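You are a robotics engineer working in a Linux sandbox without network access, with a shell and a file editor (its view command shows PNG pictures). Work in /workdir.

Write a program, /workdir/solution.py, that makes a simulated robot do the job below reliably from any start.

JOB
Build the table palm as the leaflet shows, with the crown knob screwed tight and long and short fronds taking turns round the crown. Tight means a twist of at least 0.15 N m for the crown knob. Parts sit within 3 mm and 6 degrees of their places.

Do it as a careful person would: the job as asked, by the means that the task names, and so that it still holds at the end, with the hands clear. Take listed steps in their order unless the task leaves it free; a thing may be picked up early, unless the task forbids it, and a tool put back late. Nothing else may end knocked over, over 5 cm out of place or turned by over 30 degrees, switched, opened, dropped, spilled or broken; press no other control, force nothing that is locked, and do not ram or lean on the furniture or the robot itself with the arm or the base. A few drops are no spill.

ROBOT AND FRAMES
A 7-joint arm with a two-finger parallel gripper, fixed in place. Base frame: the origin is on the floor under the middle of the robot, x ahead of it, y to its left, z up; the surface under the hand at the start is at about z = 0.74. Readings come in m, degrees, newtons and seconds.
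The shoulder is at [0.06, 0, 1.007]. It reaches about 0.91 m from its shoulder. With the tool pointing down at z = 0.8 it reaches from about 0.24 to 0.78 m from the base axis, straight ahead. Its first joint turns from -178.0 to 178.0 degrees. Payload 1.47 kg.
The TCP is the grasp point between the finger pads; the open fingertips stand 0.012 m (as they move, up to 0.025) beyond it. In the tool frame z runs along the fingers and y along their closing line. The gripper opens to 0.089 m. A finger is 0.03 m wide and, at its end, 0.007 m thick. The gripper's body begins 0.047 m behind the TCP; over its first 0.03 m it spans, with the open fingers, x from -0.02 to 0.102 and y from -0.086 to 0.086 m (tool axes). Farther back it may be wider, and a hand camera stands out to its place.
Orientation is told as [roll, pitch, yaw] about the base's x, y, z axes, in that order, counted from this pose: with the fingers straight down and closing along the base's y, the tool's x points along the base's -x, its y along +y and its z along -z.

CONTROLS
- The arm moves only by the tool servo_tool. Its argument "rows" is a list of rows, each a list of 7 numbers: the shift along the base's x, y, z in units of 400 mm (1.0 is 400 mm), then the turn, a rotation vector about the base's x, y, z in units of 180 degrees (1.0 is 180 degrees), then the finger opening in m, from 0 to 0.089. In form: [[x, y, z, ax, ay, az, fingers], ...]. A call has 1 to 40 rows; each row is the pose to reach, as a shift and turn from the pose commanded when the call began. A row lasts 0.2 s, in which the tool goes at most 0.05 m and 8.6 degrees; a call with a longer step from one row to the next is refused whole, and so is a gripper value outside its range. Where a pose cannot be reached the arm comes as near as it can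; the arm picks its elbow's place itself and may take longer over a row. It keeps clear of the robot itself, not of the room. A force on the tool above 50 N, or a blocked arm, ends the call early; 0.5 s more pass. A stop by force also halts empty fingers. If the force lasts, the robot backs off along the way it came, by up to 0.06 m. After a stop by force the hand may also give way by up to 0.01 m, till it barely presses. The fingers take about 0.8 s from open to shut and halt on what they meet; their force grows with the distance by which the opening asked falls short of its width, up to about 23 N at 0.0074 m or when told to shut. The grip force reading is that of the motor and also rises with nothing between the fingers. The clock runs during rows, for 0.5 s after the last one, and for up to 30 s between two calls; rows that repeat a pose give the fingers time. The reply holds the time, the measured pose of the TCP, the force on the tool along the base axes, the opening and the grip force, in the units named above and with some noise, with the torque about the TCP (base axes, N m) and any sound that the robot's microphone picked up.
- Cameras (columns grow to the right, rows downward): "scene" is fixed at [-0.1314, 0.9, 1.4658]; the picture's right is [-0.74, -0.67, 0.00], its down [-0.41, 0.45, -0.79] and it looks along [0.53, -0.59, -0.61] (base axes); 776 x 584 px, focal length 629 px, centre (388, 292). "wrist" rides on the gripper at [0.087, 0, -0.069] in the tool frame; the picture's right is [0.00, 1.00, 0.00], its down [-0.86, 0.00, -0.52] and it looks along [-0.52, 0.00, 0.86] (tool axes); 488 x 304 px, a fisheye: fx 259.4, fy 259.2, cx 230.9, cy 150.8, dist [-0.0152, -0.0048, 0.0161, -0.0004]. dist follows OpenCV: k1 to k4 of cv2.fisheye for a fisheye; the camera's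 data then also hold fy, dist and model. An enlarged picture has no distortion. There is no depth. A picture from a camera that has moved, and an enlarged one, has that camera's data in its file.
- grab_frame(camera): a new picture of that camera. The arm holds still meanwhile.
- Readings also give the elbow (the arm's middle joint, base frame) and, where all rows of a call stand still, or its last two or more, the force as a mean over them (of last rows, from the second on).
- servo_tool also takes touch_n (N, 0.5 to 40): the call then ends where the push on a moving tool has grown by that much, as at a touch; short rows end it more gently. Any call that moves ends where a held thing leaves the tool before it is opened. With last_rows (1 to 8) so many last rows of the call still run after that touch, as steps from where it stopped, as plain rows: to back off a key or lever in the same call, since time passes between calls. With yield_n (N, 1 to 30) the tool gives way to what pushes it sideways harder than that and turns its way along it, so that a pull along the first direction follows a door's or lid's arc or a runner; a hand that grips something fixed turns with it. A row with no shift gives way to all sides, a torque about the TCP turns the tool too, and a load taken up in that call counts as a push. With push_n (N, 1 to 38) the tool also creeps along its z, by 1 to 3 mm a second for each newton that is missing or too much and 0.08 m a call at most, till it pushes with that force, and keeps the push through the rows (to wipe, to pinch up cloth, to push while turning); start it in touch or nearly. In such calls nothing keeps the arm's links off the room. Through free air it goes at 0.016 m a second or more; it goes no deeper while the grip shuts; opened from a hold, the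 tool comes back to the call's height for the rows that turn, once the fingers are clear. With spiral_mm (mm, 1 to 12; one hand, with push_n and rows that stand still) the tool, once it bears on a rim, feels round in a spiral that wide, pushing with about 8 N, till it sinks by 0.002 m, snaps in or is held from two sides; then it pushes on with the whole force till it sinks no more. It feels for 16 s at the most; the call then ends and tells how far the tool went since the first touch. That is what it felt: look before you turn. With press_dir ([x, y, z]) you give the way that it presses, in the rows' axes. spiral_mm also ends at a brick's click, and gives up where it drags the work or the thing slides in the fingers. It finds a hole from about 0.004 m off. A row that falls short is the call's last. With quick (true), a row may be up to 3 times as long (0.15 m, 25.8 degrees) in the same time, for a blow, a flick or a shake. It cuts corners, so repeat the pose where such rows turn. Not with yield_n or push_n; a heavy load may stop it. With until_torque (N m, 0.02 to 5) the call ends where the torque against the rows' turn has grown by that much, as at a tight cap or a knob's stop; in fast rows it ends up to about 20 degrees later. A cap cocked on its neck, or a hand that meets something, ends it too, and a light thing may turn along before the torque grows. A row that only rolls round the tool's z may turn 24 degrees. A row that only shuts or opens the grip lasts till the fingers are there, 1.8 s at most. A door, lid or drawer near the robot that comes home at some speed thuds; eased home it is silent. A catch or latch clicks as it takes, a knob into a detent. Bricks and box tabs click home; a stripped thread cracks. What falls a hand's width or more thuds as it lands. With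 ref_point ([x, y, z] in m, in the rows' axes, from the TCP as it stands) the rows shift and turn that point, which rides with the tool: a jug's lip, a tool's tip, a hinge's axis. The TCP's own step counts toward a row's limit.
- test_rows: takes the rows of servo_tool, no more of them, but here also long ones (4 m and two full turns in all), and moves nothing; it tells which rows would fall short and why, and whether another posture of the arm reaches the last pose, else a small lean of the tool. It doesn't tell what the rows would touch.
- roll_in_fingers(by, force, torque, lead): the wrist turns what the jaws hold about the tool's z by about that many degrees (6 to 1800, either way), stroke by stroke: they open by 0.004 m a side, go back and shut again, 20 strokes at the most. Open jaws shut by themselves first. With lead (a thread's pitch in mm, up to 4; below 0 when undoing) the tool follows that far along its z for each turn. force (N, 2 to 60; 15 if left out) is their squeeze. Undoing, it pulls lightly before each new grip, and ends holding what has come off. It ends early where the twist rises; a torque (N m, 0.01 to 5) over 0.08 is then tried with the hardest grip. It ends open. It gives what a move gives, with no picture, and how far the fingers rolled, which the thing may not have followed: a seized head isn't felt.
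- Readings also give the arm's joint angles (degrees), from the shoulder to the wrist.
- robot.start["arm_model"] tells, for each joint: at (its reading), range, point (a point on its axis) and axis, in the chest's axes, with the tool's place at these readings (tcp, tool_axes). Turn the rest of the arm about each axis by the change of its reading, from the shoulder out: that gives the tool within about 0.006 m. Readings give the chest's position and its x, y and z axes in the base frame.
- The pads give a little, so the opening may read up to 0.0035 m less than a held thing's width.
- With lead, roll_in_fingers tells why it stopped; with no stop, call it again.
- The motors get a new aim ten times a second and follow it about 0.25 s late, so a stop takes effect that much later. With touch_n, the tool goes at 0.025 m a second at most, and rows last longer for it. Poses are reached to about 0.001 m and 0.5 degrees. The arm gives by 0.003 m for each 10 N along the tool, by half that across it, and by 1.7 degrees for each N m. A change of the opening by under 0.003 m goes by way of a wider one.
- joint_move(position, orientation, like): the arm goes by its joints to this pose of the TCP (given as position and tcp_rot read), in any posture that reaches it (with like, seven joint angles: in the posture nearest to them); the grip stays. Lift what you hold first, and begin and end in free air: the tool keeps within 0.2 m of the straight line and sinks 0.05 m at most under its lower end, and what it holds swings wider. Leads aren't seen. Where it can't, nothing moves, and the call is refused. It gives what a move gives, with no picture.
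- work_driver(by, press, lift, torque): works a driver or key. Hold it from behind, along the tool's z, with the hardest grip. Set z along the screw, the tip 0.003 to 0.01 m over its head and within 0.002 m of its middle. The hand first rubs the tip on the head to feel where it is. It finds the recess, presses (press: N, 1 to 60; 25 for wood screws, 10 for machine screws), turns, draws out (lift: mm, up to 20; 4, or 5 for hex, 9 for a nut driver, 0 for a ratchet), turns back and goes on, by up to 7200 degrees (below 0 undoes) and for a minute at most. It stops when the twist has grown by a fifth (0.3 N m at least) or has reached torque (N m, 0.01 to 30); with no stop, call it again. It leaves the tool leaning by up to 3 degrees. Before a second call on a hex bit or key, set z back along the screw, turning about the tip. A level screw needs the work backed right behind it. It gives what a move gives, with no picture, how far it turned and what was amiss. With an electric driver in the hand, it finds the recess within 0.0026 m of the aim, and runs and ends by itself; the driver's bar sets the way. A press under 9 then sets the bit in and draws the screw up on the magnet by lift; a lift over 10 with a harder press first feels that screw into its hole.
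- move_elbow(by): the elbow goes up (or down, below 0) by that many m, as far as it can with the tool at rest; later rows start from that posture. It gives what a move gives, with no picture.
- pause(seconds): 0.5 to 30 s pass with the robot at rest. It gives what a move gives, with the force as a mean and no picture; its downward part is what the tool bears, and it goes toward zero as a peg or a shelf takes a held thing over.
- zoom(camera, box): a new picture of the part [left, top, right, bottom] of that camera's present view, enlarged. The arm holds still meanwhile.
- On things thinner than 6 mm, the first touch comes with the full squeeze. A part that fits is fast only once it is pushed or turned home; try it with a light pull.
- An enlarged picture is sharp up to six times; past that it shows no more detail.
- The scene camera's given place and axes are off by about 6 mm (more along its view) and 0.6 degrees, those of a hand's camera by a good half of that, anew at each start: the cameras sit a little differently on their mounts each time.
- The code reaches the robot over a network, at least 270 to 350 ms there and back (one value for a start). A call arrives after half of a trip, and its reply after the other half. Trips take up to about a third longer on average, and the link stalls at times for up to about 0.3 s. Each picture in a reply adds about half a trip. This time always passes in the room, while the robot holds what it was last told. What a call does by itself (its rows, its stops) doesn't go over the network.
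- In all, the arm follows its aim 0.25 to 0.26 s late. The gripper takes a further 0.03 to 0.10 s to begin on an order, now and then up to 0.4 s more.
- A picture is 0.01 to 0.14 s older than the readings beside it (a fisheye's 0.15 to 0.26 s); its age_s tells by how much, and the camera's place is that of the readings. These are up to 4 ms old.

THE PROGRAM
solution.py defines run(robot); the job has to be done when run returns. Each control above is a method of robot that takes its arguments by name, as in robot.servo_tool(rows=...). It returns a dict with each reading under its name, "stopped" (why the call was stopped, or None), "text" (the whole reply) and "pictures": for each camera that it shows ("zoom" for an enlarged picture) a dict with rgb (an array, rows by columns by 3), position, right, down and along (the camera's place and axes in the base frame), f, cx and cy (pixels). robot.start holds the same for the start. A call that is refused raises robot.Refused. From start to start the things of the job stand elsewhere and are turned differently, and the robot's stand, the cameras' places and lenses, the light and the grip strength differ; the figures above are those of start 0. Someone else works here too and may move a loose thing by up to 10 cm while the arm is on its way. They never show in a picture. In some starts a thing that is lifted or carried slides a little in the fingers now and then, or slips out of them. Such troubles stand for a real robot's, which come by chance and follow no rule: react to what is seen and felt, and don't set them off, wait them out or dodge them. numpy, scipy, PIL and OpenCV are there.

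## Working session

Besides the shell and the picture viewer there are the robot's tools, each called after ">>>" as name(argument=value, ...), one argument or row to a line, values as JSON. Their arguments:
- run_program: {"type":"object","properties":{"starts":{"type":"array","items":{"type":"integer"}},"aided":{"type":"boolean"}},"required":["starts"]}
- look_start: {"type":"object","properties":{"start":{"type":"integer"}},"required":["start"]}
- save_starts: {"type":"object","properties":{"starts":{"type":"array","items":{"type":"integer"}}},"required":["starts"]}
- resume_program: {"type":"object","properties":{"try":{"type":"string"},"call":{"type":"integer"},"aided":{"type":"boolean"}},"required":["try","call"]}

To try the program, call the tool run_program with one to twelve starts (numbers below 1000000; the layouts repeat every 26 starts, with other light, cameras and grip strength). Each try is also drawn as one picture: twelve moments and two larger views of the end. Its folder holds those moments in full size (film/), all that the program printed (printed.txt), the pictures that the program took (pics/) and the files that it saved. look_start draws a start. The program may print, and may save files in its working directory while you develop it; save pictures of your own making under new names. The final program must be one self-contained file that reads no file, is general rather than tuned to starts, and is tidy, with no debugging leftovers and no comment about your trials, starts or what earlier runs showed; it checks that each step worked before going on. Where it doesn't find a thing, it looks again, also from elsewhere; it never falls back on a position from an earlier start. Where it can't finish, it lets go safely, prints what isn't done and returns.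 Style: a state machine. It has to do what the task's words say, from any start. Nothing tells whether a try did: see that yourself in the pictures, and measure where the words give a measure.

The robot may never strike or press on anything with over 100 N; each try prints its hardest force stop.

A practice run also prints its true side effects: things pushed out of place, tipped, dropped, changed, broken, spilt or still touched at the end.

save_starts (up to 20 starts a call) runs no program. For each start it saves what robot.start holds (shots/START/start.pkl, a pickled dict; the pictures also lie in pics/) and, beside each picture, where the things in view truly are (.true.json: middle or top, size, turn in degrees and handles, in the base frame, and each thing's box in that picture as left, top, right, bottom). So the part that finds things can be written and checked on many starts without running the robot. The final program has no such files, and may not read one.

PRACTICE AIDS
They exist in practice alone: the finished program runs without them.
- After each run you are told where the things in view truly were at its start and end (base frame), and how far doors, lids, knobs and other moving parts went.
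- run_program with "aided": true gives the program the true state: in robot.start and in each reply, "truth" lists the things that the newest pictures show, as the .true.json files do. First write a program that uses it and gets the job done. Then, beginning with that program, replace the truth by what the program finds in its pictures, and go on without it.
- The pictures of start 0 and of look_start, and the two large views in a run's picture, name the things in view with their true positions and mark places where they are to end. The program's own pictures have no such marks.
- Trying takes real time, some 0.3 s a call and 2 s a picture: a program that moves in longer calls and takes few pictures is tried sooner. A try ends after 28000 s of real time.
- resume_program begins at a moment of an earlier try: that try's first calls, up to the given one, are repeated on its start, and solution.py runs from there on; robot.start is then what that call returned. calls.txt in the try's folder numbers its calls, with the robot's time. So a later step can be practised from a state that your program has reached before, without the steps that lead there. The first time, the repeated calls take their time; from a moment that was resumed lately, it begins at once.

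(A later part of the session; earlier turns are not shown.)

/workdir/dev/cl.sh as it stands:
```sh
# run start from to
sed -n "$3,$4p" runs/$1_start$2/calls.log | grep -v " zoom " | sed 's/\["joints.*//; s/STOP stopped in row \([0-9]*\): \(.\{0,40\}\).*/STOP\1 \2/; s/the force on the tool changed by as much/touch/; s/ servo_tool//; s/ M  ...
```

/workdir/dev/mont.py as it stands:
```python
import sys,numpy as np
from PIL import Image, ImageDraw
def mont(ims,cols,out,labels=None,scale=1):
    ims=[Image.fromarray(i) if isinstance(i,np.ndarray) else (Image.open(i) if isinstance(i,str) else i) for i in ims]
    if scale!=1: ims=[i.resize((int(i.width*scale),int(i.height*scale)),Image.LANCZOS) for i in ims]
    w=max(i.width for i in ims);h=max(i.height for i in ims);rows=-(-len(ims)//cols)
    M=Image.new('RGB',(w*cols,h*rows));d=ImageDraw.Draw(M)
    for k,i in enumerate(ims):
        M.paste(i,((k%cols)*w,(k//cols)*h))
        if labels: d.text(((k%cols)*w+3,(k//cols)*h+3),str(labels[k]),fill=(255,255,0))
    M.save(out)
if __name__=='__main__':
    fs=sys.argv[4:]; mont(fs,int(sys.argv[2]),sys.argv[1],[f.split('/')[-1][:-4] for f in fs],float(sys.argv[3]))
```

```bash
cd /workdir && grep -n "leant on" runs/02[5678]_*/calls.log | cut -c1-700
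```

```text
runs/027_start25/calls.log:953:953 pick servo_tool {'rows': 9, 'touch_n': 4} t 1699.7 [0.6241, 0.1658, 0.7796] [27.4, -17.6, 15.1] F [0.5, -0.1, 0.2] M [0.01, 0.03, 0.03] w 0.0284 0.0 J [4, 33, 7, 110, 50, 34, 128]  ["joints allow a turn about the tool's z of: [50.0, -360.0]", 'the forearm leant on something, up to 12 N']
runs/027_start25/calls.log:954:954 pick servo_tool {'rows': 2} t 1700.9 [0.6213, 0.1673, 0.7778] [27.4, -16.8, 15.2] F [0.3, -0.3, -0.1] M [-0.01, 0.0, 0.01] w 0.0284 0.0 J [4, 33, 7, 110, 50, 34, 129]  ["joints allow a turn about the tool's z of: [50.0, -360.0]", 'the forearm leant on something, up to 13 N']
runs/027_start25/calls.log:955:955 pick servo_tool {'rows': 2} t 1702.2 [0.6211, 0.1667, 0.7776] [27.4, -16.8, 15.2] F [-0.6, 0.2, 0.5] M [0.04, 0.01, -0.02] w 0.0284 0.0 J [4, 33, 7, 110, 50, 34, 129]  ["joints allow a turn about the tool's z of: [50.0, -360.0]", 'the forearm leant on something, up to 12 N']
runs/027_start25/calls.log:956:956 pick servo_tool {'rows': 2} t 1703.9 [0.6215, 0.1666, 0.7778] [27.8, -16.9, 14.9] F [-0.1, 0.04, -0.03] M [0.04, 0.0, 0.0] w 0.0123 28.1 J [4, 33, 7, 110, 50, 34, 128]  ["joints allow a turn about the tool's z of: [50.0, -360.0]", 'the forearm leant on something, up to 11 N']
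runs/027_start25/calls.log:957:957 lift servo_tool {'rows': 1} t 1705.1 [0.6196, 0.167, 0.7801] [27.8, -16.8, 15.0] F [1.0, -1.0, 0.6] M [0.03, 0.0, 0.01] w 0.0123 28.1 J [4, 32, 7, 110, 50, 35, 128]  ["joints allow a turn about the tool's z of: [50.0, -360.0]", 'the forearm leant on something, up to 11 N']
runs/027_start25/calls.log:958:958 lift servo_tool {'rows': 5} t 1706.9 [0.6186, 0.1678, 0.8027] [27.9, -16.6, 15.1] F [-0.2, 0.1, -0.4] M [-0.01, -0.01, 0.01] w 0.0123 28.2 J [4, 29, 6, 111, 48, 37, 131]  ["joints allow a turn about the tool's z of: [50.0, -360.0]", 'the forearm leant on something, up to 9 N']
```

```bash
cd /workdir && wc -l src/*.py && cat src/h_arm.py
```

```text
   293 src/a_core.py
    98 src/b_view.py
   230 src/c_fit.py
   160 src/d_find.py
   480 src/e_parts.py
   156 src/f_site.py
   361 src/g_plan.py
   291 src/h_arm.py
   640 src/i_job.py
  2709 total


# ---------------------------------------------------------------- moving and looking

class Arm:
    """Moves the robot, keeps track of its commanded pose and takes its pictures."""
    ROW_SHIFT, ROW_TURN = 0.045, 8.2
    SIDESTEPS = (0, 0), (0.04, 0), (0.09, 0), (0.07, 45), (0.07, -45), (0.13, 70), (0.13, -70)

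    def __init__(self, robot):
        self.robot = robot
        self.joints_model = Kinematics(robot.start)
        self.lens = robot.start["pictures"]["wrist"]
        self.camera = CameraSetup()
        self.read(robot.start)
        self.aim = self.tool.copy()
        self.opening = WIDE_OPEN
        self.load = None

    def read(self, reply):
        self.reply = reply
        self.tool = pose(Rotation.from_euler("xyz", reply["tcp_rot"], degrees=True).as_matrix() @ TOOL_DOWN,
                         reply["position"])
        self.joints = np.array(reply["joint angles"], float)
        self.width = reply["opening"]
        self.force = np.array(reply.get("mean force", reply["wrist_force"]), float)
        return reply

    def command(self, name, **arguments):
        """Calls a control that moves the tool in its own way."""
        try:
            self.read(getattr(self.robot, name)(**arguments))
        except self.robot.Refused as refusal:
            raise Refusal(f"{name} was refused: {refusal}")
        self.aim = self.tool.copy()
        empty = self.width < 0.003 or self.reply["grasp_force"] < 0.8 or "held thing left" in (self.reply["stopped"] or "")
        if self.load is not None and empty:
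            self.load = None
            raise Lost("the part has slipped out of the fingers")
        return self.reply

    def follow(self, poses, opening=None, **options):
        """Runs the tool through the poses, a row each. Returns why it stopped early, or None."""
        if opening is not None:
            self.opening = float(np.clip(opening, 0, WIDE_OPEN))
        for first in range(0, len(poses), 39):
            part = poses[max(first - 1, 0):first + 39]
            if np.greater(gap(self.aim, part[0]), (0.0495, 8.5)).any():
                return "the arm has fallen behind"
            rows = [[*((T[:3, 3] - self.aim[:3, 3]) / 0.4), *(rotvec_of(T[:3, :3] @ self.aim[:3, :3].T) / 180),
                     self.opening] for T in part]
            stopped = self.command("servo_tool", rows=np.round(rows, 6).tolist(), **options)["stopped"]
            if stopped:
                return stopped
            distance, angle = gap(self.tool, part[-1])
            if "push_n" in options or "yield_n" in options or distance > 0.008 or angle > 4:
                continue
            if np.linalg.norm(self.force) > 2.5:
                self.aim = part[-1].copy()
            elif distance < 0.0016 and angle < 0.8:
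                self.aim = blend(part[-1], self.tool, 0.3)
        return None

    def line(self, goal, step=ROW_SHIFT, rest=0, **options):
        """A straight move. Returns why it stopped early, or None."""
        distance, angle = gap(self.aim, goal)
        count = int(max(distance / step, angle / self.ROW_TURN)) + 1
        return self.follow([blend(self.aim, goal, (i + 1) / count) for i in range(count)] + [goal] * rest, **options)

    def settle(self, goal):
        for _ in range(2):
            distance, angle = gap(self.tool, goal)
            if distance < 0.0006 and angle < 0.35:
                break
            self.line(goal, rest=1)

    def grip(self, opening):
        self.follow([self.aim] * 2, opening)

    def ease_grip(self, squeeze=0.0022):
        """Holds on lightly; with the usual squeeze so lightly that the load can turn between the pads."""
        self.grip(self.width - squeeze)

    def weight(self):
        """What the hand bears."""
        self.command("pause", seconds=1.5)
        return -self.force[2]

    def outline(self):
        """Points of the hand and its load, in the tool frame."""
        corners = hand_corners(self.width).reshape(-1, 3)
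        return corners if self.load is None else np.vstack([corners, self.load])

    def clearance(self, obstacles, tool):
        """The least distance of the hand and its load from the obstacles."""
        clear = obstacles.hand(tool, self.width)
        return clear if self.load is None else min(clear, obstacles.cloud(apply(tool, self.load)))

    def elbow_room(self, obstacles, joints):
        """The least distance of the arm's links from the obstacles; below 0 where there is no posture."""
        return -1.0 if joints is None else obstacles.arm(self.joints_model.links(joints))

    def raised(self, tool, joints, height, obstacles):
        """Joints that lift the tool to this height, drawing it in or out where the reach ends or the arm has no room.

        The hand rather rolls a little than bring the last joint nearer to its end.
        """
        if tool[2, 3] >= height:
            return joints
        inward = unit((self.joints_model.shoulder - tool[:3, 3]) * [1, 1, 0])
        for draw in (0, 0.04, -0.04, 0.09, -0.09, 0.15):
            found = self.joints_model.solve(shifted(tool, Z * (height - tool[2, 3]) + inward * draw), joints)
            if self.elbow_room(obstacles, found) > 0.005:
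                roll = max(abs(joints[6]), self.joints_model.high[6] - 18)
                return np.r_[found[:6], np.clip(found[6], -roll, roll)]
        return None

    def rows_along(self, corners):
        """Joints and poses along straight lines in joint space, as far apart as rows may be."""
        path, last = [], self.aim
        for a, b in zip(corners, corners[1:]):
            done = 0.0
            while done < 1 and np.abs(b - a).max() > 1e-6:
                share = min(1 - done, 14 / np.abs(b - a).max())
                while True:
                    joints = a + (done + share) * (b - a)
                    tool = self.joints_model.forward(joints)[0]
                    distance, angle = gap(last, tool)
                    excess = max(distance / self.ROW_SHIFT, angle / self.ROW_TURN)
                    if excess <= 1:
                        break
                    share *= 0.97 / excess
                path.append((joints, tool))
                done, last = done + share + 1e-9, tool
        return path

    def ways(self, now, goal, posture, obstacles):
        """Ways to the goal as corners in joint space: first those high enough even if things were moved, the low ones first.

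        The later ones begin and end with a sidestep: so far, and at such an angle to the way out from under tall things.
        """
        def is_high(joints):
            points = apply(self.joints_model.forward(joints)[0], self.outline())
            return (points[:, 2] > obstacles.canopy(points)).all()

        wariness = (False,) if gap(self.aim, goal)[0] < 0.05 else (True, False)
        for (aside, angle), wary in itertools.product(self.SIDESTEPS, wariness):
            tools = [shifted(T, aside * spin(angle * Z) @ obstacles.way_out(T[:3, 3])) for T in (self.aim, goal)]
            low = [self.joints_model.solve(T, joints) if aside else joints for T, joints in zip(tools, (now, posture))]
            for height in (0, 0.82, 0.85, 0.89, 0.94, 1.0, 1.04, 1.08, 1.13, 1.2, 1.27):
                high = [None if joints is None else self.raised(T, joints, height, obstacles) for T, joints in zip(tools, low)]
                if any(joints is None for joints in high):
                    continue
                half = np.mean(high, 0)
                half = self.raised(self.joints_model.forward(half)[0], half, height - 0.01, obstacles)
                if half is not None and (not wary or all(map(is_high, np.linspace(high, half, 5).reshape(-1, 7)))):
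                    yield [now, low[0], high[0], half, high[1], low[1], posture]

    def route(self, goal, posture, obstacles):
        """The first way to the goal that keeps well clear of the obstacles, else the one with most room, else None."""
        def clearances(joints, tool):
            return np.array([self.clearance(obstacles, tool), self.elbow_room(obstacles, joints)])

        def room(joints, tool):
            need = np.min([clear - 0.002 + 0.15 * gap(T, tool)[0] for T, clear in ends], axis=0, initial=0.025)
            return 1 + ((clearances(joints, tool) - need) / np.maximum(need, 0.005)).min()

        now = self.joints_model.solve(self.aim, self.joints)
        now = self.joints if now is None else now
        ends = [(self.aim, clearances(now, self.aim)), (goal, np.maximum(clearances(posture, goal), [-np.inf, 0.006]))]
        best, most = None, 0.2
        for corners in self.ways(now, goal, posture, obstacles):
            path = self.rows_along(corners)
            halves = [((a[0] + b[0]) / 2, blend(a[1], b[1], 0.5)) for a, b in zip(path, path[1:])]
            least = np.inf
            for point in path + halves:
                least = min(least, room(*point))
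                if least <= most:
                    break
            else:
                best, most = path + [(posture, goal)], least
            if most >= 1:
                break
        return best

    def restore_posture(self, planned, obstacles):
        """Brings the elbow back to its planned place, if the hand has room for the little swing that this takes."""
        model = self.joints_model
        planned = model.solve(self.tool, planned)
        if planned is None or model.drift(self.joints, planned) < 0.015:
            return
        half = (self.joints + planned) / 2
        if self.clearance(obstacles, model.forward(half)[0]) > 0.008 and self.elbow_room(obstacles, half) > 0:
            angles = Rotation.from_matrix(self.tool[:3, :3] @ TOOL_DOWN).as_euler("xyz", degrees=True)
            with contextlib.suppress(Refusal):
                self.command("joint_move", position=self.tool[:3, 3].tolist(), orientation=angles.tolist(), like=planned.tolist())

    def follow_route(self, path, obstacles):
        """Follows a route stretch by stretch, as rows let the elbow drift. Returns why it stopped early, or None."""
        model = self.joints_model
        while path:
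            expected, limit = self.joints, model.drift(self.joints, path[0][0]) + 0.03
            for count, (planned, tool) in enumerate(path, 1):
                expected = model.solve(tool, expected)
                if expected is None or model.drift(expected, planned) > limit:
                    break
            stopped = self.follow([tool for _, tool in path[:count]])
            if stopped:
                return stopped
            self.restore_posture(planned, obstacles)
            path = path[count:]
        return None

    def travel(self, goal, obstacles, room=0.0):
        """Goes to the goal round the obstacles. Returns False where it finds no way, or not this room for the arm there."""
        posture = self.joints_model.posture(goal)
        for _ in range(3 if self.elbow_room(obstacles, posture) > room else 0):
            path = self.route(goal, posture, obstacles)
            if path is None:
                break
            stopped = self.follow_route(path, obstacles)
            if not stopped and 0.003 < gap(self.tool, goal)[0] < 0.015:
                self.follow([self.aim])
                self.line(goal, rest=1)
            distance, angle = gap(self.tool, goal)
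            if distance < 0.004 and angle < 2:
                return True
            if stopped and np.linalg.norm(self.force) > 8:
                self.line(shifted(self.aim, 0.03 * unit(self.force)))
                raise Trouble("the hand met something on its way")
        return False

    def pixel(self, tool, target):
        """Where the target lies in the fisheye picture, and how far away."""
        ray = apply(inverse(tool @ CAMERA), target)
        off_axis = np.arctan2(np.hypot(*ray[:2]), ray[2])
        return self.lens["f"] * off_axis * unit(ray[:2]) + [self.lens["cx"], self.lens["cy"]], np.linalg.norm(ray)

    def shoot(self, target, radius):
        """An enlarged wrist picture of a ball round the target."""
        self.follow([self.aim])
        centre, distance = self.pixel(self.tool, target)
        size = np.array(self.lens["rgb"].shape[1::-1])
        half = max(self.lens["f"] * np.arctan2(radius, distance), 30)
        centre = np.clip(centre, [half, 12], size - [half, 12])
        reach = np.minimum(half, np.minimum(centre, size - centre))
        try:
            reply = self.robot.zoom(camera="wrist", box=np.r_[centre - reach, centre + reach].round().astype(int).tolist())
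        except self.robot.Refused as refusal:
            raise Refusal(f"zoom was refused: {refusal}")
        return View(reply["pictures"]["zoom"], self.camera, self.tool, self.width)

    def eye_pose(self, target, eye, side, bearing=17.0):
        """The tool pose with the camera at the eye, on this side of the hand, and the target clear of the fingers."""
        out, ray = heading(side), target - eye
        pitch = np.degrees(np.arctan2(ray @ out, -ray[2])) + bearing
        rotation = frame(heading(side, pitch - 90), out)
        return pose(rotation, eye - rotation @ CAMERA[:3, 3])

    def look(self, target, radius, obstacles, distance=0.28, slant=20, apart=()):
        """Goes to the nearest pose with a free view of the target and takes a picture.

        The line of sight leans by about the slant and differs from those of the views in apart.
        """
        own = hand_corners(self.width)[:12].reshape(-1, 3)
        own = unit((own if self.load is None else np.vstack([own, self.load])) - CAMERA[:3, 3])
        size = np.array(self.lens["rgb"].shape[1::-1])
        outward = azimuth_of(target - self.joints_model.shoulder)
        sides = [azimuth_of(self.aim[:3, 0])] + [outward + turn for turn in range(-135, 136, 45)]
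        options = []
        for around, (further, lean) in itertools.product(range(0, 360, 30), ((0, 1), (0.1, 1), (0.04, 1.6), (0.06, 0.5))):
            direction = heading(outward + around, 90 - slant * lean)
            spread = min([angle_between(direction, view.eye - target) for view in apart] + [90])
            eye = target + (distance + further) * direction
            cost = 60 * obstacles.hides(eye, target, radius / 2) + 30 * further + 5 * abs(lean - 1) + max(1.6 * slant - spread, 0)
            for side, bearing in itertools.product(sides, (17, 28)):
                tool = self.eye_pose(target, eye, side, bearing)
                spot, _ = self.pixel(tool, target)
                ray = unit(apply(inverse(tool), target) - CAMERA[:3, 3])
                free = np.arccos((own @ ray).max()) * (distance + further) / radius
                if (spot > 25).all() and (spot < size - 25).all():
                    shift, turn = gap(self.aim, tool)
                    options.append((cost + max(shift / 0.06, turn / 11) + abs(wrap(side - outward)) / 40
                                    + 60 * max(0.8 - free, 0), tool))
        tools = (tool for _, tool in sorted(options, key=lambda option: option[0])
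                 if all(self.clearance(obstacles, shifted(tool, rise * Z)) > 0.025 for rise in (0, 0.05, 0.1, 0.15))
                 and self.joints_model.is_easy(tool) and self.elbow_room(obstacles, self.joints_model.posture(tool)) > 0.035)
        for tool in itertools.islice(tools, 8):
            if self.travel(tool, obstacles):
                return self.shoot(target, radius)
        raise Trouble("no place to look from")
```

```bash
cd /workdir && cat src/a_core.py src/f_site.py
```

```text
"""Builds the table palm: trunk, coconut ring, crown, knob, then the long and the short fronds.

Lengths are in metres and angles in degrees. A pose is a 4 x 4 matrix in the base frame.
"""
import contextlib
import copy
import functools
import itertools

import cv2
import numpy as np
from scipy.ndimage import gaussian_filter
from scipy.optimize import least_squares
from scipy.spatial import ConvexHull, cKDTree
from scipy.spatial.transform import Rotation


class Trouble(Exception):
    """A step did not work; the state machine retries it."""


class Refusal(Trouble):
    """The robot has refused a call."""


class Lost(Trouble):
    """Something is not where it was; the state machine looks over the whole table again."""


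# ---------------------------------------------------------------- poses

X, Y, Z = np.eye(3)
TOOL_DOWN = np.diag([-1.0, 1.0, -1.0])


def unit(v):
    v = np.asarray(v, float)
    return v / np.maximum(np.linalg.norm(v, axis=-1, keepdims=True), 1e-12)


def heading(azimuth, rise=0.0):
    a, r = np.radians([azimuth, rise])
    return np.array([np.cos(a) * np.cos(r), np.sin(a) * np.cos(r), np.sin(r)])


def azimuth_of(v):
    return np.degrees(np.arctan2(v[1], v[0]))


def wrap(angle):
    return (angle + 180.0) % 360.0 - 180.0


def angle_between(a, b):
    return np.degrees(np.arccos(np.clip(unit(a) @ unit(b), -1, 1)))


def pose(rotation=None, place=(0, 0, 0)):
    T = np.eye(4)
    if rotation is not None:
        T[:3, :3] = rotation
    T[:3, 3] = place
    return T


def spin(rotvec):
    return cv2.Rodrigues(np.radians(np.asarray(rotvec, float)))[0]


def rotvec_of(rotation):
    return Rotation.from_matrix(rotation).as_rotvec(degrees=True)


def frame(z, x):
    """The rotation with this z axis whose x axis is nearest to x."""
    z = unit(z)
    x = unit(x - z * (x @ z))
    return np.column_stack([x, np.cross(z, x), z])


def upright(T, place):
    """The pose T set straight by the least turn and brought to this place."""
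    axis = np.cross(T[:3, 2], Z)
    return pose(spin(angle_between(T[:3, 2], Z) * unit(axis)) @ T[:3, :3], place)


def inverse(T):
    return pose(T[:3, :3].T, -T[:3, :3].T @ T[:3, 3])


def apply(T, points):
    return np.asarray(points) @ T[:3, :3].T + T[:3, 3]


def shifted(T, by):
    return pose(T[:3, :3], T[:3, 3] + by)


def gap(A, B):
    """The distance and the angle between two poses."""
    cosine = (np.trace(A[:3, :3].T @ B[:3, :3]) - 1) / 2
    return np.linalg.norm(A[:3, 3] - B[:3, 3]), np.degrees(np.arccos(np.clip(cosine, -1, 1)))


def blend(A, B, share):
    turn = spin(share * rotvec_of(B[:3, :3] @ A[:3, :3].T))
    return pose(turn @ A[:3, :3], A[:3, 3] + share * (B[:3, 3] - A[:3, 3]))


def circle(radius, z=0.0, count=48):
    a = np.linspace(0, 2 * np.pi, count, endpoint=False)
    return np.column_stack([radius * np.cos(a), radius * np.sin(a), np.full(count, z)])


def grid(xs, ys, zs):
    return np.stack(np.meshgrid(xs, ys, zs, indexing="ij"), -1).reshape(-1, 3).astype(float)


# ---------------------------------------------------------------- the arm and the hand

CAMERA = pose(frame(np.array([-0.5171, 0, 0.8559]), Y), [0.0867, 0, -0.0691])
WIDE_OPEN = 0.089


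def too_near(points, eye):
    """The share of the points that are too near to the wrist camera to show in its picture."""
    return (np.linalg.norm(points - eye, axis=1) < 0.05).mean()


def finger_tip(opening):
    """How far the fingertips stand beyond the TCP."""
    return np.interp(opening, [0, 0.02, 0.036, 0.055, 0.075, 0.089], [0.025, 0.0247, 0.0236, 0.021, 0.0165, 0.012])


@functools.lru_cache(256)
def hand_boxes(opening):
    """The hand as boxes in the tool frame: their lower corners and their upper corners."""
    h, tip = opening / 2, finger_tip(opening)
    finger = [(0.015, h, h + 0.007, tip - 0.039, tip),
              (0.008, h + 0.007, h + 0.014, tip - 0.040, tip - 0.007),
              (0.014, h + 0.004, h + 0.018, tip - 0.072, tip - 0.039),
              (0.009, h + 0.018, h + 0.028, tip - 0.072, tip - 0.046),
              (0.009, h + 0.028, h + 0.040, tip - 0.080, tip - 0.055),
              (0.007, 0.040, 0.054 + 0.375 * opening, -0.085, tip - 0.060)]
    body = [(-0.022, 0.031, 0.051, -0.078, -0.047), (-0.030, 0.035, 0.051, -0.115, -0.078),
            (-0.040, 0.040, 0.052, -0.200, -0.115), (-0.057, -0.030, 0.017, -0.120, -0.079),
            (0.035, 0.080, 0.008, -0.125, -0.084), (0.074, 0.103, 0.016, -0.098, -0.060)]
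    boxes = [((-x, y0, z0), (x, y1, z1)) for x, a, b, z0, z1 in finger for y0, y1 in ((a, b), (-b, -a))]
    boxes += [((x0, -y, z0), (x1, y, z1)) for x0, x1, y, z0, z1 in body]
    return np.array(boxes).transpose(1, 0, 2)


@functools.lru_cache(256)
def hand_corners(opening):
    low, high = hand_boxes(opening)
    return low[:, None] + grid((0, 1), (0, 1), (0, 1)) * (high - low)[:, None]


class Kinematics:
    """The arm's joints, as the robot describes them at the start."""

    def __init__(self, start):
        model = start["arm_model"]
        chest = pose(np.array(start["chest axes"]).T, start["chest position"])
        self.zero = np.array(model["at"])
        self.low, self.high = np.array(model["range"]).T + [[4], [-4]]
        self.points = apply(chest, model["point"])
        self.axes = unit(np.array(model["axis"]) @ chest[:3, :3].T)
        self.home = chest @ pose(np.array(model["tool_axes"]).T, model["tcp"])
        self.home[:3, :3] = frame(self.home[:3, 2], self.home[:3, 0])
        self.shoulder = self.points[1]

    def forward(self, joints):
        """The tool's pose, and a point on each joint's axis with that axis."""
        R, t = np.eye(3), np.zeros(3)
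        points, axes = np.empty((7, 3)), np.empty((7, 3))
        for i, change in enumerate(joints - self.zero):
            points[i], axes[i] = R @ self.points[i] + t, R @ self.axes[i]
            R = R @ spin(self.axes[i] * change)
            t = points[i] - R @ self.points[i]
        return pose(R, t) @ self.home, points, axes

    def solve(self, goal, seed, relax=0.0):
        """Joints near the seed that reach the goal, or None. relax draws the elbow upright."""
        joints = np.array(seed, float)
        for count in range(40):
            T, points, axes = self.forward(joints)
            turn = cv2.Rodrigues(goal[:3, :3] @ T[:3, :3].T)[0].ravel()
            error = np.r_[goal[:3, 3] - T[:3, 3], 0.3 * turn]
            pull = relax if count < 10 else 0.0
            if not pull and np.linalg.norm(error) < 2e-4:
                return joints
            J = np.vstack([np.cross(axes, T[:3, 3] - points).T, 0.3 * axes.T])
            wish = -pull * np.radians(joints) * [0, 0, 1, 0, 0.3, 0, 0]
            step = np.degrees(wish + J.T @ np.linalg.solve(J @ J.T + 1e-4 * np.eye(6), error - J @ wish))
            joints += step * min(1.0, 25 / max(np.abs(step).max(), 1e-9))
            joints[:6] = np.clip(joints[:6], self.low[:6], self.high[:6])
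        return None

    def posture(self, goal):
        """A natural posture for the goal, elbow up and the wrist within its range, or None."""
        bearing = azimuth_of(goal[:3, 3] - self.shoulder)
        for swing in (0, 35, -35):
            seed = np.array([bearing - swing, 0, swing, 120, 0, 60, 0.0])
            level = self.forward(seed)[0]
            seed[6] = azimuth_of(level[:3, :3].T @ frame(level[:3, 2], goal[:3, 0])[:, 0])
            joints = self.solve(goal, seed, relax=0.0 if swing else 0.4)
            if joints is None:
                return None
            joints[6] = wrap(joints[6])
            if self.low[6] < joints[6] < self.high[6]:
                return joints
        return None

    def strain(self, joints):
        """0 for a comfortable posture, rising to about 1 at the end of a joint or with the arm stretched out."""
        room = np.minimum(joints - self.low, self.high - joints).min()
        return max(1 - room / 15, 0) + max((55 - joints[3]) / 22, 0)

    def is_easy(self, goal):
        joints = self.posture(goal)
        return joints is not None and self.strain(joints) < 0.6

    def links(self, joints):
        """Centres of balls that cover the arm from the upper arm to the wrist. Near its base the arm minds itself."""
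        _, points, axes = self.forward(joints)
        shoulder, upper, elbow, wrist, flange = points[[1, 2, 3, 4, 6]]
        forearm = np.linspace(wrist + axes[4] * (axes[4] @ (elbow - wrist)), wrist, 9)
        spine = np.vstack([forearm, np.linspace(wrist, flange, 4)[1:3], np.linspace(shoulder, upper, 7)[4:], elbow])
        breadth = np.vstack([np.outer([0.028] * 9 + [0.02, 0.01], axes[5]), np.outer([0.035] * 4, axes[3])])
        neck = np.linspace(flange + axes[6] * (axes[6] @ (wrist - flange)), flange, 3)
        balls = np.vstack([spine + breadth, spine - breadth, neck])
        return balls[(np.linalg.norm(balls[:, :2] - shoulder[:2], axis=1) > 0.165) | (balls[:, 2] > shoulder[2] + 0.19)]

    def drift(self, joints, planned):
        """How far the elbow is from its planned place. A degree at any joint counts as a millimetre."""
        return max(np.linalg.norm(self.forward(joints)[1][3] - self.forward(planned)[1][3]), np.abs(joints - planned).max() / 1000)


class Obstacles:
    """Points to keep clear of, each with a margin of its own.

    floor gives the height of the ground under points; canopy gives a height that is safe even if things were moved.
    """
    LINK_RADIUS = 0.047

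    def __init__(self, clouds, floor, canopy):
        self.points = np.vstack([points for points, _ in clouds])
        self.margins = np.concatenate([np.zeros(len(points)) + margin for points, margin in clouds])
        self.tree = cKDTree(self.points)
        self.floor, self.canopy = floor, canopy

    def within(self, centre, radius):
        near = np.linalg.norm(self.points - centre, axis=1) < radius
        return Obstacles([(self.points[near], self.margins[near]), (centre[None] - Z, 0.0)], self.floor, self.canopy)

    def hand(self, tool, opening, sweep=0.0):
        """The least distance of the hand, as it comes so far along its fingers. Its tips may go close to the ground."""
        corners = apply(tool, hand_corners(opening).reshape(-1, 3))
        heights = corners[:, 2] - self.floor(corners)
        clear = min(heights[16:].min(), max(heights[:16].min(), 6 * heights[:16].min() - 0.003), 0.03)
        x, y, z = np.float32(tool[:3, :3].T @ (self.points - tool[:3, 3]).T)
        y = np.abs(y)
        near = (z < 0.055) & (z > -0.29) & (y < 0.11) & (x < 0.135) & (x > -0.09) & ((z < -0.015) | (np.abs(x) < 0.045))
        if clear > 0 and near.any():
            low, high = hand_boxes(opening)
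            low, high = np.float32(low - sweep * Z)[high[:, 1] > 0], np.float32(high)[high[:, 1] > 0]
            beyond = [np.maximum(low[:, [i]] - v[near], v[near] - high[:, [i]]) for i, v in enumerate((x, y, z))]
            distance = np.sqrt(sum(np.maximum(b, 0) ** 2 for b in beyond)) + np.minimum(np.maximum.reduce(beyond), 0)
            clear = min(clear, (distance.min(0) - self.margins[near]).min())
        return clear

    def cloud(self, points, radius=0.0):
        distance, nearest = self.tree.query(points, distance_upper_bound=radius + 0.06)
        distance -= np.append(self.margins, 0)[nearest]
        return np.minimum(distance, points[:, 2] - self.floor(points)).min(initial=1.0) - radius

    def arm(self, links):
        return self.cloud(links, self.LINK_RADIUS)

    def way_out(self, place):
        """The level direction that leads away from what stands higher than this place."""
        offsets = place - self.points
        return unit(offsets[(offsets[:, 2] < -0.04) & (np.linalg.norm(offsets[:, :2], axis=1) < 0.2)].sum(0) * [1, 1, 0])

    def hides(self, eye, target, radius):
        """The share of a ball round the target that things between it and the eye cover."""
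        depth = np.linalg.norm(target - eye)
        local = (self.points - eye) @ frame(target - eye, X + 0.1 * Y)
        local = local[(local[:, 2] > 0.02) & (local[:, 2] < depth - 0.035)]
        seen = local[:, :2] * depth / local[:, 2:]
        cells = np.floor(seen[np.linalg.norm(seen, axis=1) < radius] / radius * 3)
        return len(np.unique(cells, axis=0)) / 32


# ---------------------------------------------------------------- what stands on the table

class Site:
    """All that is known of the table and the things on it, and of the robot's own column and mast."""
    ROD_RADIUS, ROD_LENGTH, STUD_LENGTH, SPREAD = 0.005, 0.184, 0.013, 0.145
    MAST, EASY_REACH = (-0.17, 0.17), 0.632

    def __init__(self, table, shoulder, facing):
        self.table, self.shoulder, self.facing = table, shoulder, facing
        self.pot = self.leaflet = self.rack = None
        self.boards, self.loose, self.built = [], [], []

    def area(self, reach=0.86):
        """The outline of where things may be: within this reach of the shoulder, on the table's side of the robot."""
        ahead, points = heading(self.facing), self.shoulder + circle(reach, count=48)
        return points + np.outer(np.maximum(0.14 - points @ ahead, 0), ahead)

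    def bearing(self, point):
        """By what angle a point lies to the left of the line that leads from the shoulder square across the table."""
        return wrap(azimuth_of(point - self.shoulder) - self.facing)

    def reach_to(self, point):
        return np.linalg.norm((point - self.shoulder)[:2])

    def floor(self, points):
        """The height of what lies under each point: the table, a board or the gravel."""
        heights = np.full(len(points), self.table)
        for T, size in self.boards:
            heights[(np.abs(apply(inverse(T), points)[:, :2]) < np.array(size) / 2).all(1)] = T[2, 3]
        heights[np.linalg.norm(points[:, :2] - self.pot[:2, 3], axis=1) < GRAVEL_RADIUS] = self.pot[2, 3]
        return heights

    def inside(self, points):
        """How far each point lies within the rectangle of the table that the boards, the pot and the leaflet mark out."""
        marks = np.vstack([apply(T, box(*size, 0, 0)) for T, size in self.boards] + self.pot_bodies() + self.leaflet_bodies())
        marks, points = (places @ spin(self.facing * Z)[:, :2] for places in (marks, points))
        return np.minimum(points - marks.min(0), marks.max(0) - points).min(1)

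    def holders(self):
        return [] if self.rack is None else [self.rack @ pose(None, place) for place in HOLDERS]

    def holder_of(self, frond):
        return next((holder for holder in self.holders()
                     if gap(holder, frond.pose)[0] < 0.009 and frond.pose[2, 2] > 0.95), None)

    def pot_bodies(self):
        return [apply(self.pot, lathed((60, -38), (76, -4), (76, 0))),
                apply(self.pot, lathed((5, 0), (5, 1000 * self.ROD_LENGTH)))]

    def leaflet_bodies(self):
        if self.leaflet is None:
            return []
        front = sheet_points((0, SHEET_LENGTH), (-SHEET_WIDTH / 2, SHEET_WIDTH / 2))
        return [apply(self.leaflet, np.vstack([front, front * [1.4, 1, 0]]))]

    def holder_bodies(self):
        return [apply(holder, box(*HOLDER_SIZE, -HOLDER_HEIGHT, 0)) for holder in self.holders()]

    def move_pot(self, T):
        for part in self.built:
            part.pose = shifted(part.pose, T[:3, 3] - self.pot[:3, 3])
        self.pot = T

    def set_rack(self, T):
        """Of the two ways round, takes the one with more fronds in the holders, else the one nearer to the last."""
        def fit(candidate):
            self.rack = candidate
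            return sum(self.holder_of(part) is not None for part in self.loose if part.kind in (LONG, SHORT)), candidate[:3, 0] @ last

        last = heading(self.facing) if self.rack is None else self.rack[:3, 0]
        self.rack = max(T, T @ pose(spin(180 * Z)), key=fit)

    def move_rack(self, by):
        self.rack[:3, 3] += by

    def move_crown(self, T):
        """The pot and all that is built go along with the crown."""
        move = T @ inverse(self.crown().pose)
        self.pot = move @ self.pot
        for part in self.built:
            part.pose = move @ part.pose

    def seat(self):
        """The height at which the next part of the trunk comes to rest."""
        return self.pot[2, 3] + sum(part.kind.height for part in self.built if part.kind in TRUNK)

    def has_knob(self):
        return any(part.kind is KNOB for part in self.built)

    def planted(self):
        return [part for part in self.built if isinstance(part.kind, Frond)]

    def crown(self):
        return next(part for part in self.built if part.kind is CROWN)

    def slots(self):
        return [self.crown().pose @ slot for slot in SLOTS]

    def free_slots(self, kind):
        """The empty slots that this kind of frond may take, long and short taking turns."""
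        slots = self.slots()
        taken = {min(range(8), key=lambda k: gap(slots[k], frond.pose)[0]): frond.kind for frond in self.planted()}
        return [slot for k, slot in enumerate(slots)
                if k not in taken and all((k - j) % 2 == (other is not kind) for j, other in taken.items())]

    def grown(self, frond):
        """The palm as it may be by the time of this frond, with nothing else lying about."""
        site = copy.copy(self)
        site.loose = []
        site.built = self.built + [Part(kind, slot) for kind in {LONG, frond.kind} for slot in self.free_slots(kind)]
        return site

    def from_palm(self, points):
        """How far the points lie outside the spread of the finished palm."""
        return np.linalg.norm(points[..., :2] - self.pot[:2, 3], axis=-1) - self.SPREAD

    def canopy(self, points):
        """Heights that are safe even if someone has moved the pot or a part."""
        heights = np.full(len(points), self.table + (0.04 if self.loose else 0.115))
        tops = [(part.middle, 0.1 + part.kind.reach, apply(part.pose, part.kind.points)[:, 2].max()) for part in self.loose]
        if self.pot is not None:
            tops.append((self.pot[:3, 3], 0.25 if self.planted() else 0.135,
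                         max([self.pot[2, 3] + self.ROD_LENGTH] + [part.cloud[:, 2].max() for part in self.built])))
        for middle, radius, top in tops:
            heights = np.maximum(heights, (top + 0.008) * (np.linalg.norm(points[:, :2] - middle[:2], axis=1) < radius))
        return heights

    def obstacles(self, without=None):
        base = self.shoulder * [1, 1, 0]
        column = np.vstack([circle(0.07, z, 24) for z in np.arange(0.75, 1.11, 0.02)])
        clouds = [(base + column, 0.01), (base + grid(*self.MAST, np.arange(0.75, 1.6, 0.01)), 0.025)]
        if self.pot is None:
            return Obstacles(clouds, lambda points: self.table + 0.235, self.canopy)
        bowl = np.vstack([circle(r, 0, 80) for r in np.arange(POT_RADIUS, 0, -0.008)] + [circle(0.07, -0.018, 80)])
        clouds += [(apply(self.pot, bowl), 0.002),
                   (apply(self.pot, grid([0], [0], np.arange(0, self.ROD_LENGTH, 0.004))), self.ROD_RADIUS)]
        if self.leaflet is not None:
            sheet = sheet_points(np.linspace(0, SHEET_LENGTH, 20), np.linspace(-SHEET_WIDTH / 2, SHEET_WIDTH / 2, 28))
            clouds.append((apply(self.leaflet, np.vstack([sheet, sheet[::3] * [1.4, 1, 0]])), 0.012))
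        for T, (length, width) in self.boards:
            rim = grid(np.linspace(-0.5, 0.5, 61), np.linspace(-0.5, 0.5, 61), [0])
            clouds.append((apply(T, rim[np.abs(rim).max(1) == 0.5] * [length, width, 0] - 0.003 * Z), 0.001))
        block = grid(*(np.linspace(-side / 2, side / 2, 6) for side in HOLDER_SIZE), (0, -0.008))
        clouds += [(apply(holder, block), 0.0) for holder in self.holders()]
        clouds += [(part.cloud, 0.0) for part in self.loose + self.built if part is not without]
        return Obstacles(clouds, self.floor, self.canopy)

    def covers(self, part=None):
        """Bodies that may hide this part, or be taken for it."""
        in_pot = part in self.loose and self.floor(part.middle[None])[0] == self.pot[2, 3]
        return self.pot_bodies()[int(in_pot):] + self.leaflet_bodies() + [
            body for other in self.loose + self.built
            if other is not part and (part is None or np.linalg.norm(other.middle - part.middle) < 0.25)
            for body in other.bodies]
```

```bash
cd /workdir && bash dev/cl.sh 027 25 945 962 260; cat dev/off.py; ls runs/027_start25 runs/027_start25/film
```

```text
945 inspect_holder {1} t 1681.8 [0.2456,-0.2858,0.8888] [0.1,31.0,-130.8] F [-0.01,0.33,0.18] w 0.0159 0.0 J [-65,-6,-8,139,27,67,-137]  
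947 pick {36} t 1690.7 [0.6341,0.1446,0.95] [30.5,-18.5,14.5] F [-0.2,-0.2,0.5] w 0.0284 0.1 J [-29,21,38,106,28,49,149]  
948 pick joint_move {'position': [0.6341,0.1446,0.95],'orientation': [30.5,-18.499999999999993,14.500000000000007],'like': [0.41545681950522406,17.327788781440336,3.819892233201628,104.5400144438821,41.11748737381248,54.04506256679105,140.7517810279581]} t 169
949 pick {4} t 1694.2 [0.6156,0.1352,0.8218] [29.0,-17.2,14.2] F [-0.9,-0.4,0.1] w 0.0284 0.0 J [0,26,5,113,48,40,129]  
950 pick {1} t 1695.2 [0.6161,0.1352,0.8223] [29.0,-17.2,14.2] F [0.08,0.07,0.15] w 0.0284 0.0 J [0,26,5,113,48,40,129]  
952 pick {1} t 1697.0 [0.6163,0.1459,0.8111] [27.6,-17.3,15.1] F [-0.2,-0.1,-0.7] w 0.0284 0.1 J [2,27,6,113,48,38,129]  
953 pick {9,t4} t 1699.7 [0.6241,0.1658,0.7796] [27.4,-17.6,15.1] F [0.5,-0.1,0.2] w 0.0284 0.0 J [4,33,7,110,50,34,128]  
954 pick {2} t 1700.9 [0.6213,0.1673,0.7778] [27.4,-16.8,15.2] F [0.3,-0.3,-0.1] w 0.0284 0.0 J [4,33,7,110,50,34,129]  
955 pick {2} t 1702.2 [0.6211,0.1667,0.7776] [27.4,-16.8,15.2] F [-0.6,0.2,0.5] w 0.0284 0.0 J [4,33,7,110,50,34,129]  
956 pick {2} t 1703.9 [0.6215,0.1666,0.7778] [27.8,-16.9,14.9] F [-0.1,0.04,-0.03] w 0.0123 28.1 J [4,33,7,110,50,34,128]  
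957 lift {1} t 1705.1 [0.6196,0.167,0.7801] [27.8,-16.8,15.0] F [1.0,-1.0,0.6] w 0.0123 28.1 J [4,32,7,110,50,35,128]  
958 lift {5} t 1706.9 [0.6186,0.1678,0.8027] [27.9,-16.6,15.1] F [-0.2,0.1,-0.4] w 0.0123 28.2 J [4,29,6,111,48,37,131]  
959 lift {1} t 1708.0 [0.6194,0.1678,0.8246] [27.7,-16.4,15.0] F [0.0,0.3,-0.3] w 0.0123 27.8 J [5,27,5,111,46,39,134]  
960 park {23} t 1713.7 [0.2763,-0.2315,0.9532] [59.6,38.4,-34.2] F [-0.4,0.8,0.0] w 0.0123 28.2 J [-39,18,-36,114,36,115,151]  
961 park joint_move {'position': [0.2763,-0.2315,0.9532],'orientation': [59.60000000000001,38.400000000000006,-34.20000000000001],'like': [-71.36404027777472,15.074659394909787,-0.7050503523653525,115.15237789737324,31.372357373507647,109.76943924782033,158.04
962 park {4} t 1717.0 [0.2678,-0.2168,0.8458] [54.8,44.9,-39.7] F [-0.1,0.2,-0.1] w 0.0123 27.5 J [-66,25,-5,121,31,96,157]  
import sys;sys.path.insert(0,'/workdir/dev')
from sol import *
import pickle,time,json,glob
from mont import mont
np.set_printoptions(precision=4,suppress=True,linewidth=200)
def old(s):
    D=pickle.load(open(f'/workdir/runs/009_start{s}/log.pkl','rb'));cam=CameraSetup();V=[]
    for e in D['log']:
        if e['cam']=='wrist':
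            v=View(e['pic'],cam,pose(e['R'],e['p']),e['opening']);v.tag=e['tag'];V.append(v)
    for v in V: v.update()
    return V,D,cam
def stream(path):
    out=[]
    with open(path,'rb') as f:
        while True:
            try: out.append(pickle.load(f))
            except EOFError: return out
def load(run,calibrated=True):
    d=glob.glob(f'/workdir/runs/{run}')[0];E=stream(d+'/views.pkl');cam=CameraSetup();V=[]
    cam.offsets=[e['off'] for e in E]
    if calibrated: cam.mount=E[-1]['mount'];cam.gains=E[-1]['gains']
    for e in E:
        v=View.__new__(View);v.raw=e['raw'];v.size=v.raw.shape[1::-1];v.focal=e['f'];v.centre=e['c'];v.camera=cam;v.tool=e['tool'];v.opening=e['opening'];v.told=e['told']
        v.tag=e['tag'];v.e=e;v.index=len(V);v.update();V.append(v)
    return V,pickle.load(open(d+'/start.pkl','rb')),cam
KINDS={k.name:k for k in TRUNK+[KNOB,LONG,SHORT]}
def states(run):
    d=glob.glob(f'/workdir/runs/{run}')[0];st=pickle.load(open(d+'/start.pkl','rb'));out=[];facing=find_facing(st['pictures']['scene'])
    for name,call,nv,table,pot,leaflet,rack,boards,loose,built,part,inh,goal in stream(d+'/states.pkl'):
        s=Site(table,Kinematics(st).shoulder,facing);s.pot,s.leaflet,s.rack,s.boards=pot,leaflet,rack,boards
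        s.loose=[Part(KINDS[n],T) for n,T in loose];s.built=[Part(KINDS[n],T) for n,T in built]
        p=None if not part else next((q for q in s.loose if q.kind.name==part[0] and np.allclose(q.pose,part[1])),Part(KINDS[part[0]],part[1]))
        out.append(dict(name=name,call=call,view=nv,site=s,part=p,in_hand=inh,goal=goal))
    return out
def overlay(v,pts=(),size=None,colour=(255,0,0),gamma=1):
    im=(255*(v.raw/255)**gamma).astype(np.uint8).copy()
    for P in pts:
        for q in v.project(P): cv2.circle(im,tuple(int(x) for x in q.clip(-999,999).round()),1,colour,-1)
    return im
def outline(v,kind,T,im=None,colour=(255,0,0)):
    im=v.raw.copy() if im is None else im
    c,_=cv2.findContours(np.uint8(v.draw(kind.bodies(T))),cv2.RETR_LIST,cv2.CHAIN_APPROX_NONE);cv2.drawContours(im,c,-1,colour,1);return im
import re
def calls(run):
    C={}
    for l in open(glob.glob(f'/workdir/runs/{run}')[0]+'/calls.log'):
        m=re.search(r"t ([\d.]+) (\[.*?\]) (\[.*?\]) F (\[.*?\]) M (\[.*?\]) w (\S+)",l)
        if m: C[int(l.split()[0])]=(pose(Rotation.from_euler('xyz',eval(m[3]),degrees=True).as_matrix()@TOOL_DOWN,eval(m[2])),np.array(eval(m[4])),float(m[6]),l)
    return C
class Stub:
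    Refused=KeyError
    def __init__(s,st): s.start=st
def arm_at(st,v,tool=None,width=None):
    a=Arm(Stub(st));a.tool=v.tool.copy() if tool is None else tool;a.aim=a.tool.copy();a.joints=v.e['joints'].copy();a.width=v.opening if width is None else width;a.opening=a.width;return a
def state_at(S,call,name):
    return [s for s in S if s['call']<=call and s['name']==name][-1]
runs/027_start25:
calls.log
calls.txt
film
film.png
notes.txt
pics
printed.txt
solution.py
start.pkl
states.pkl
views.pkl

runs/027_start25/film:
00_0s.png
01_47s.png
02_92s.png
03_173s.png
04_278s.png
05_436s.png
06_719s.png
07_921s.png
08_1139s.png
09_1403s.png
10_1732s.png
11_2095s.png
```

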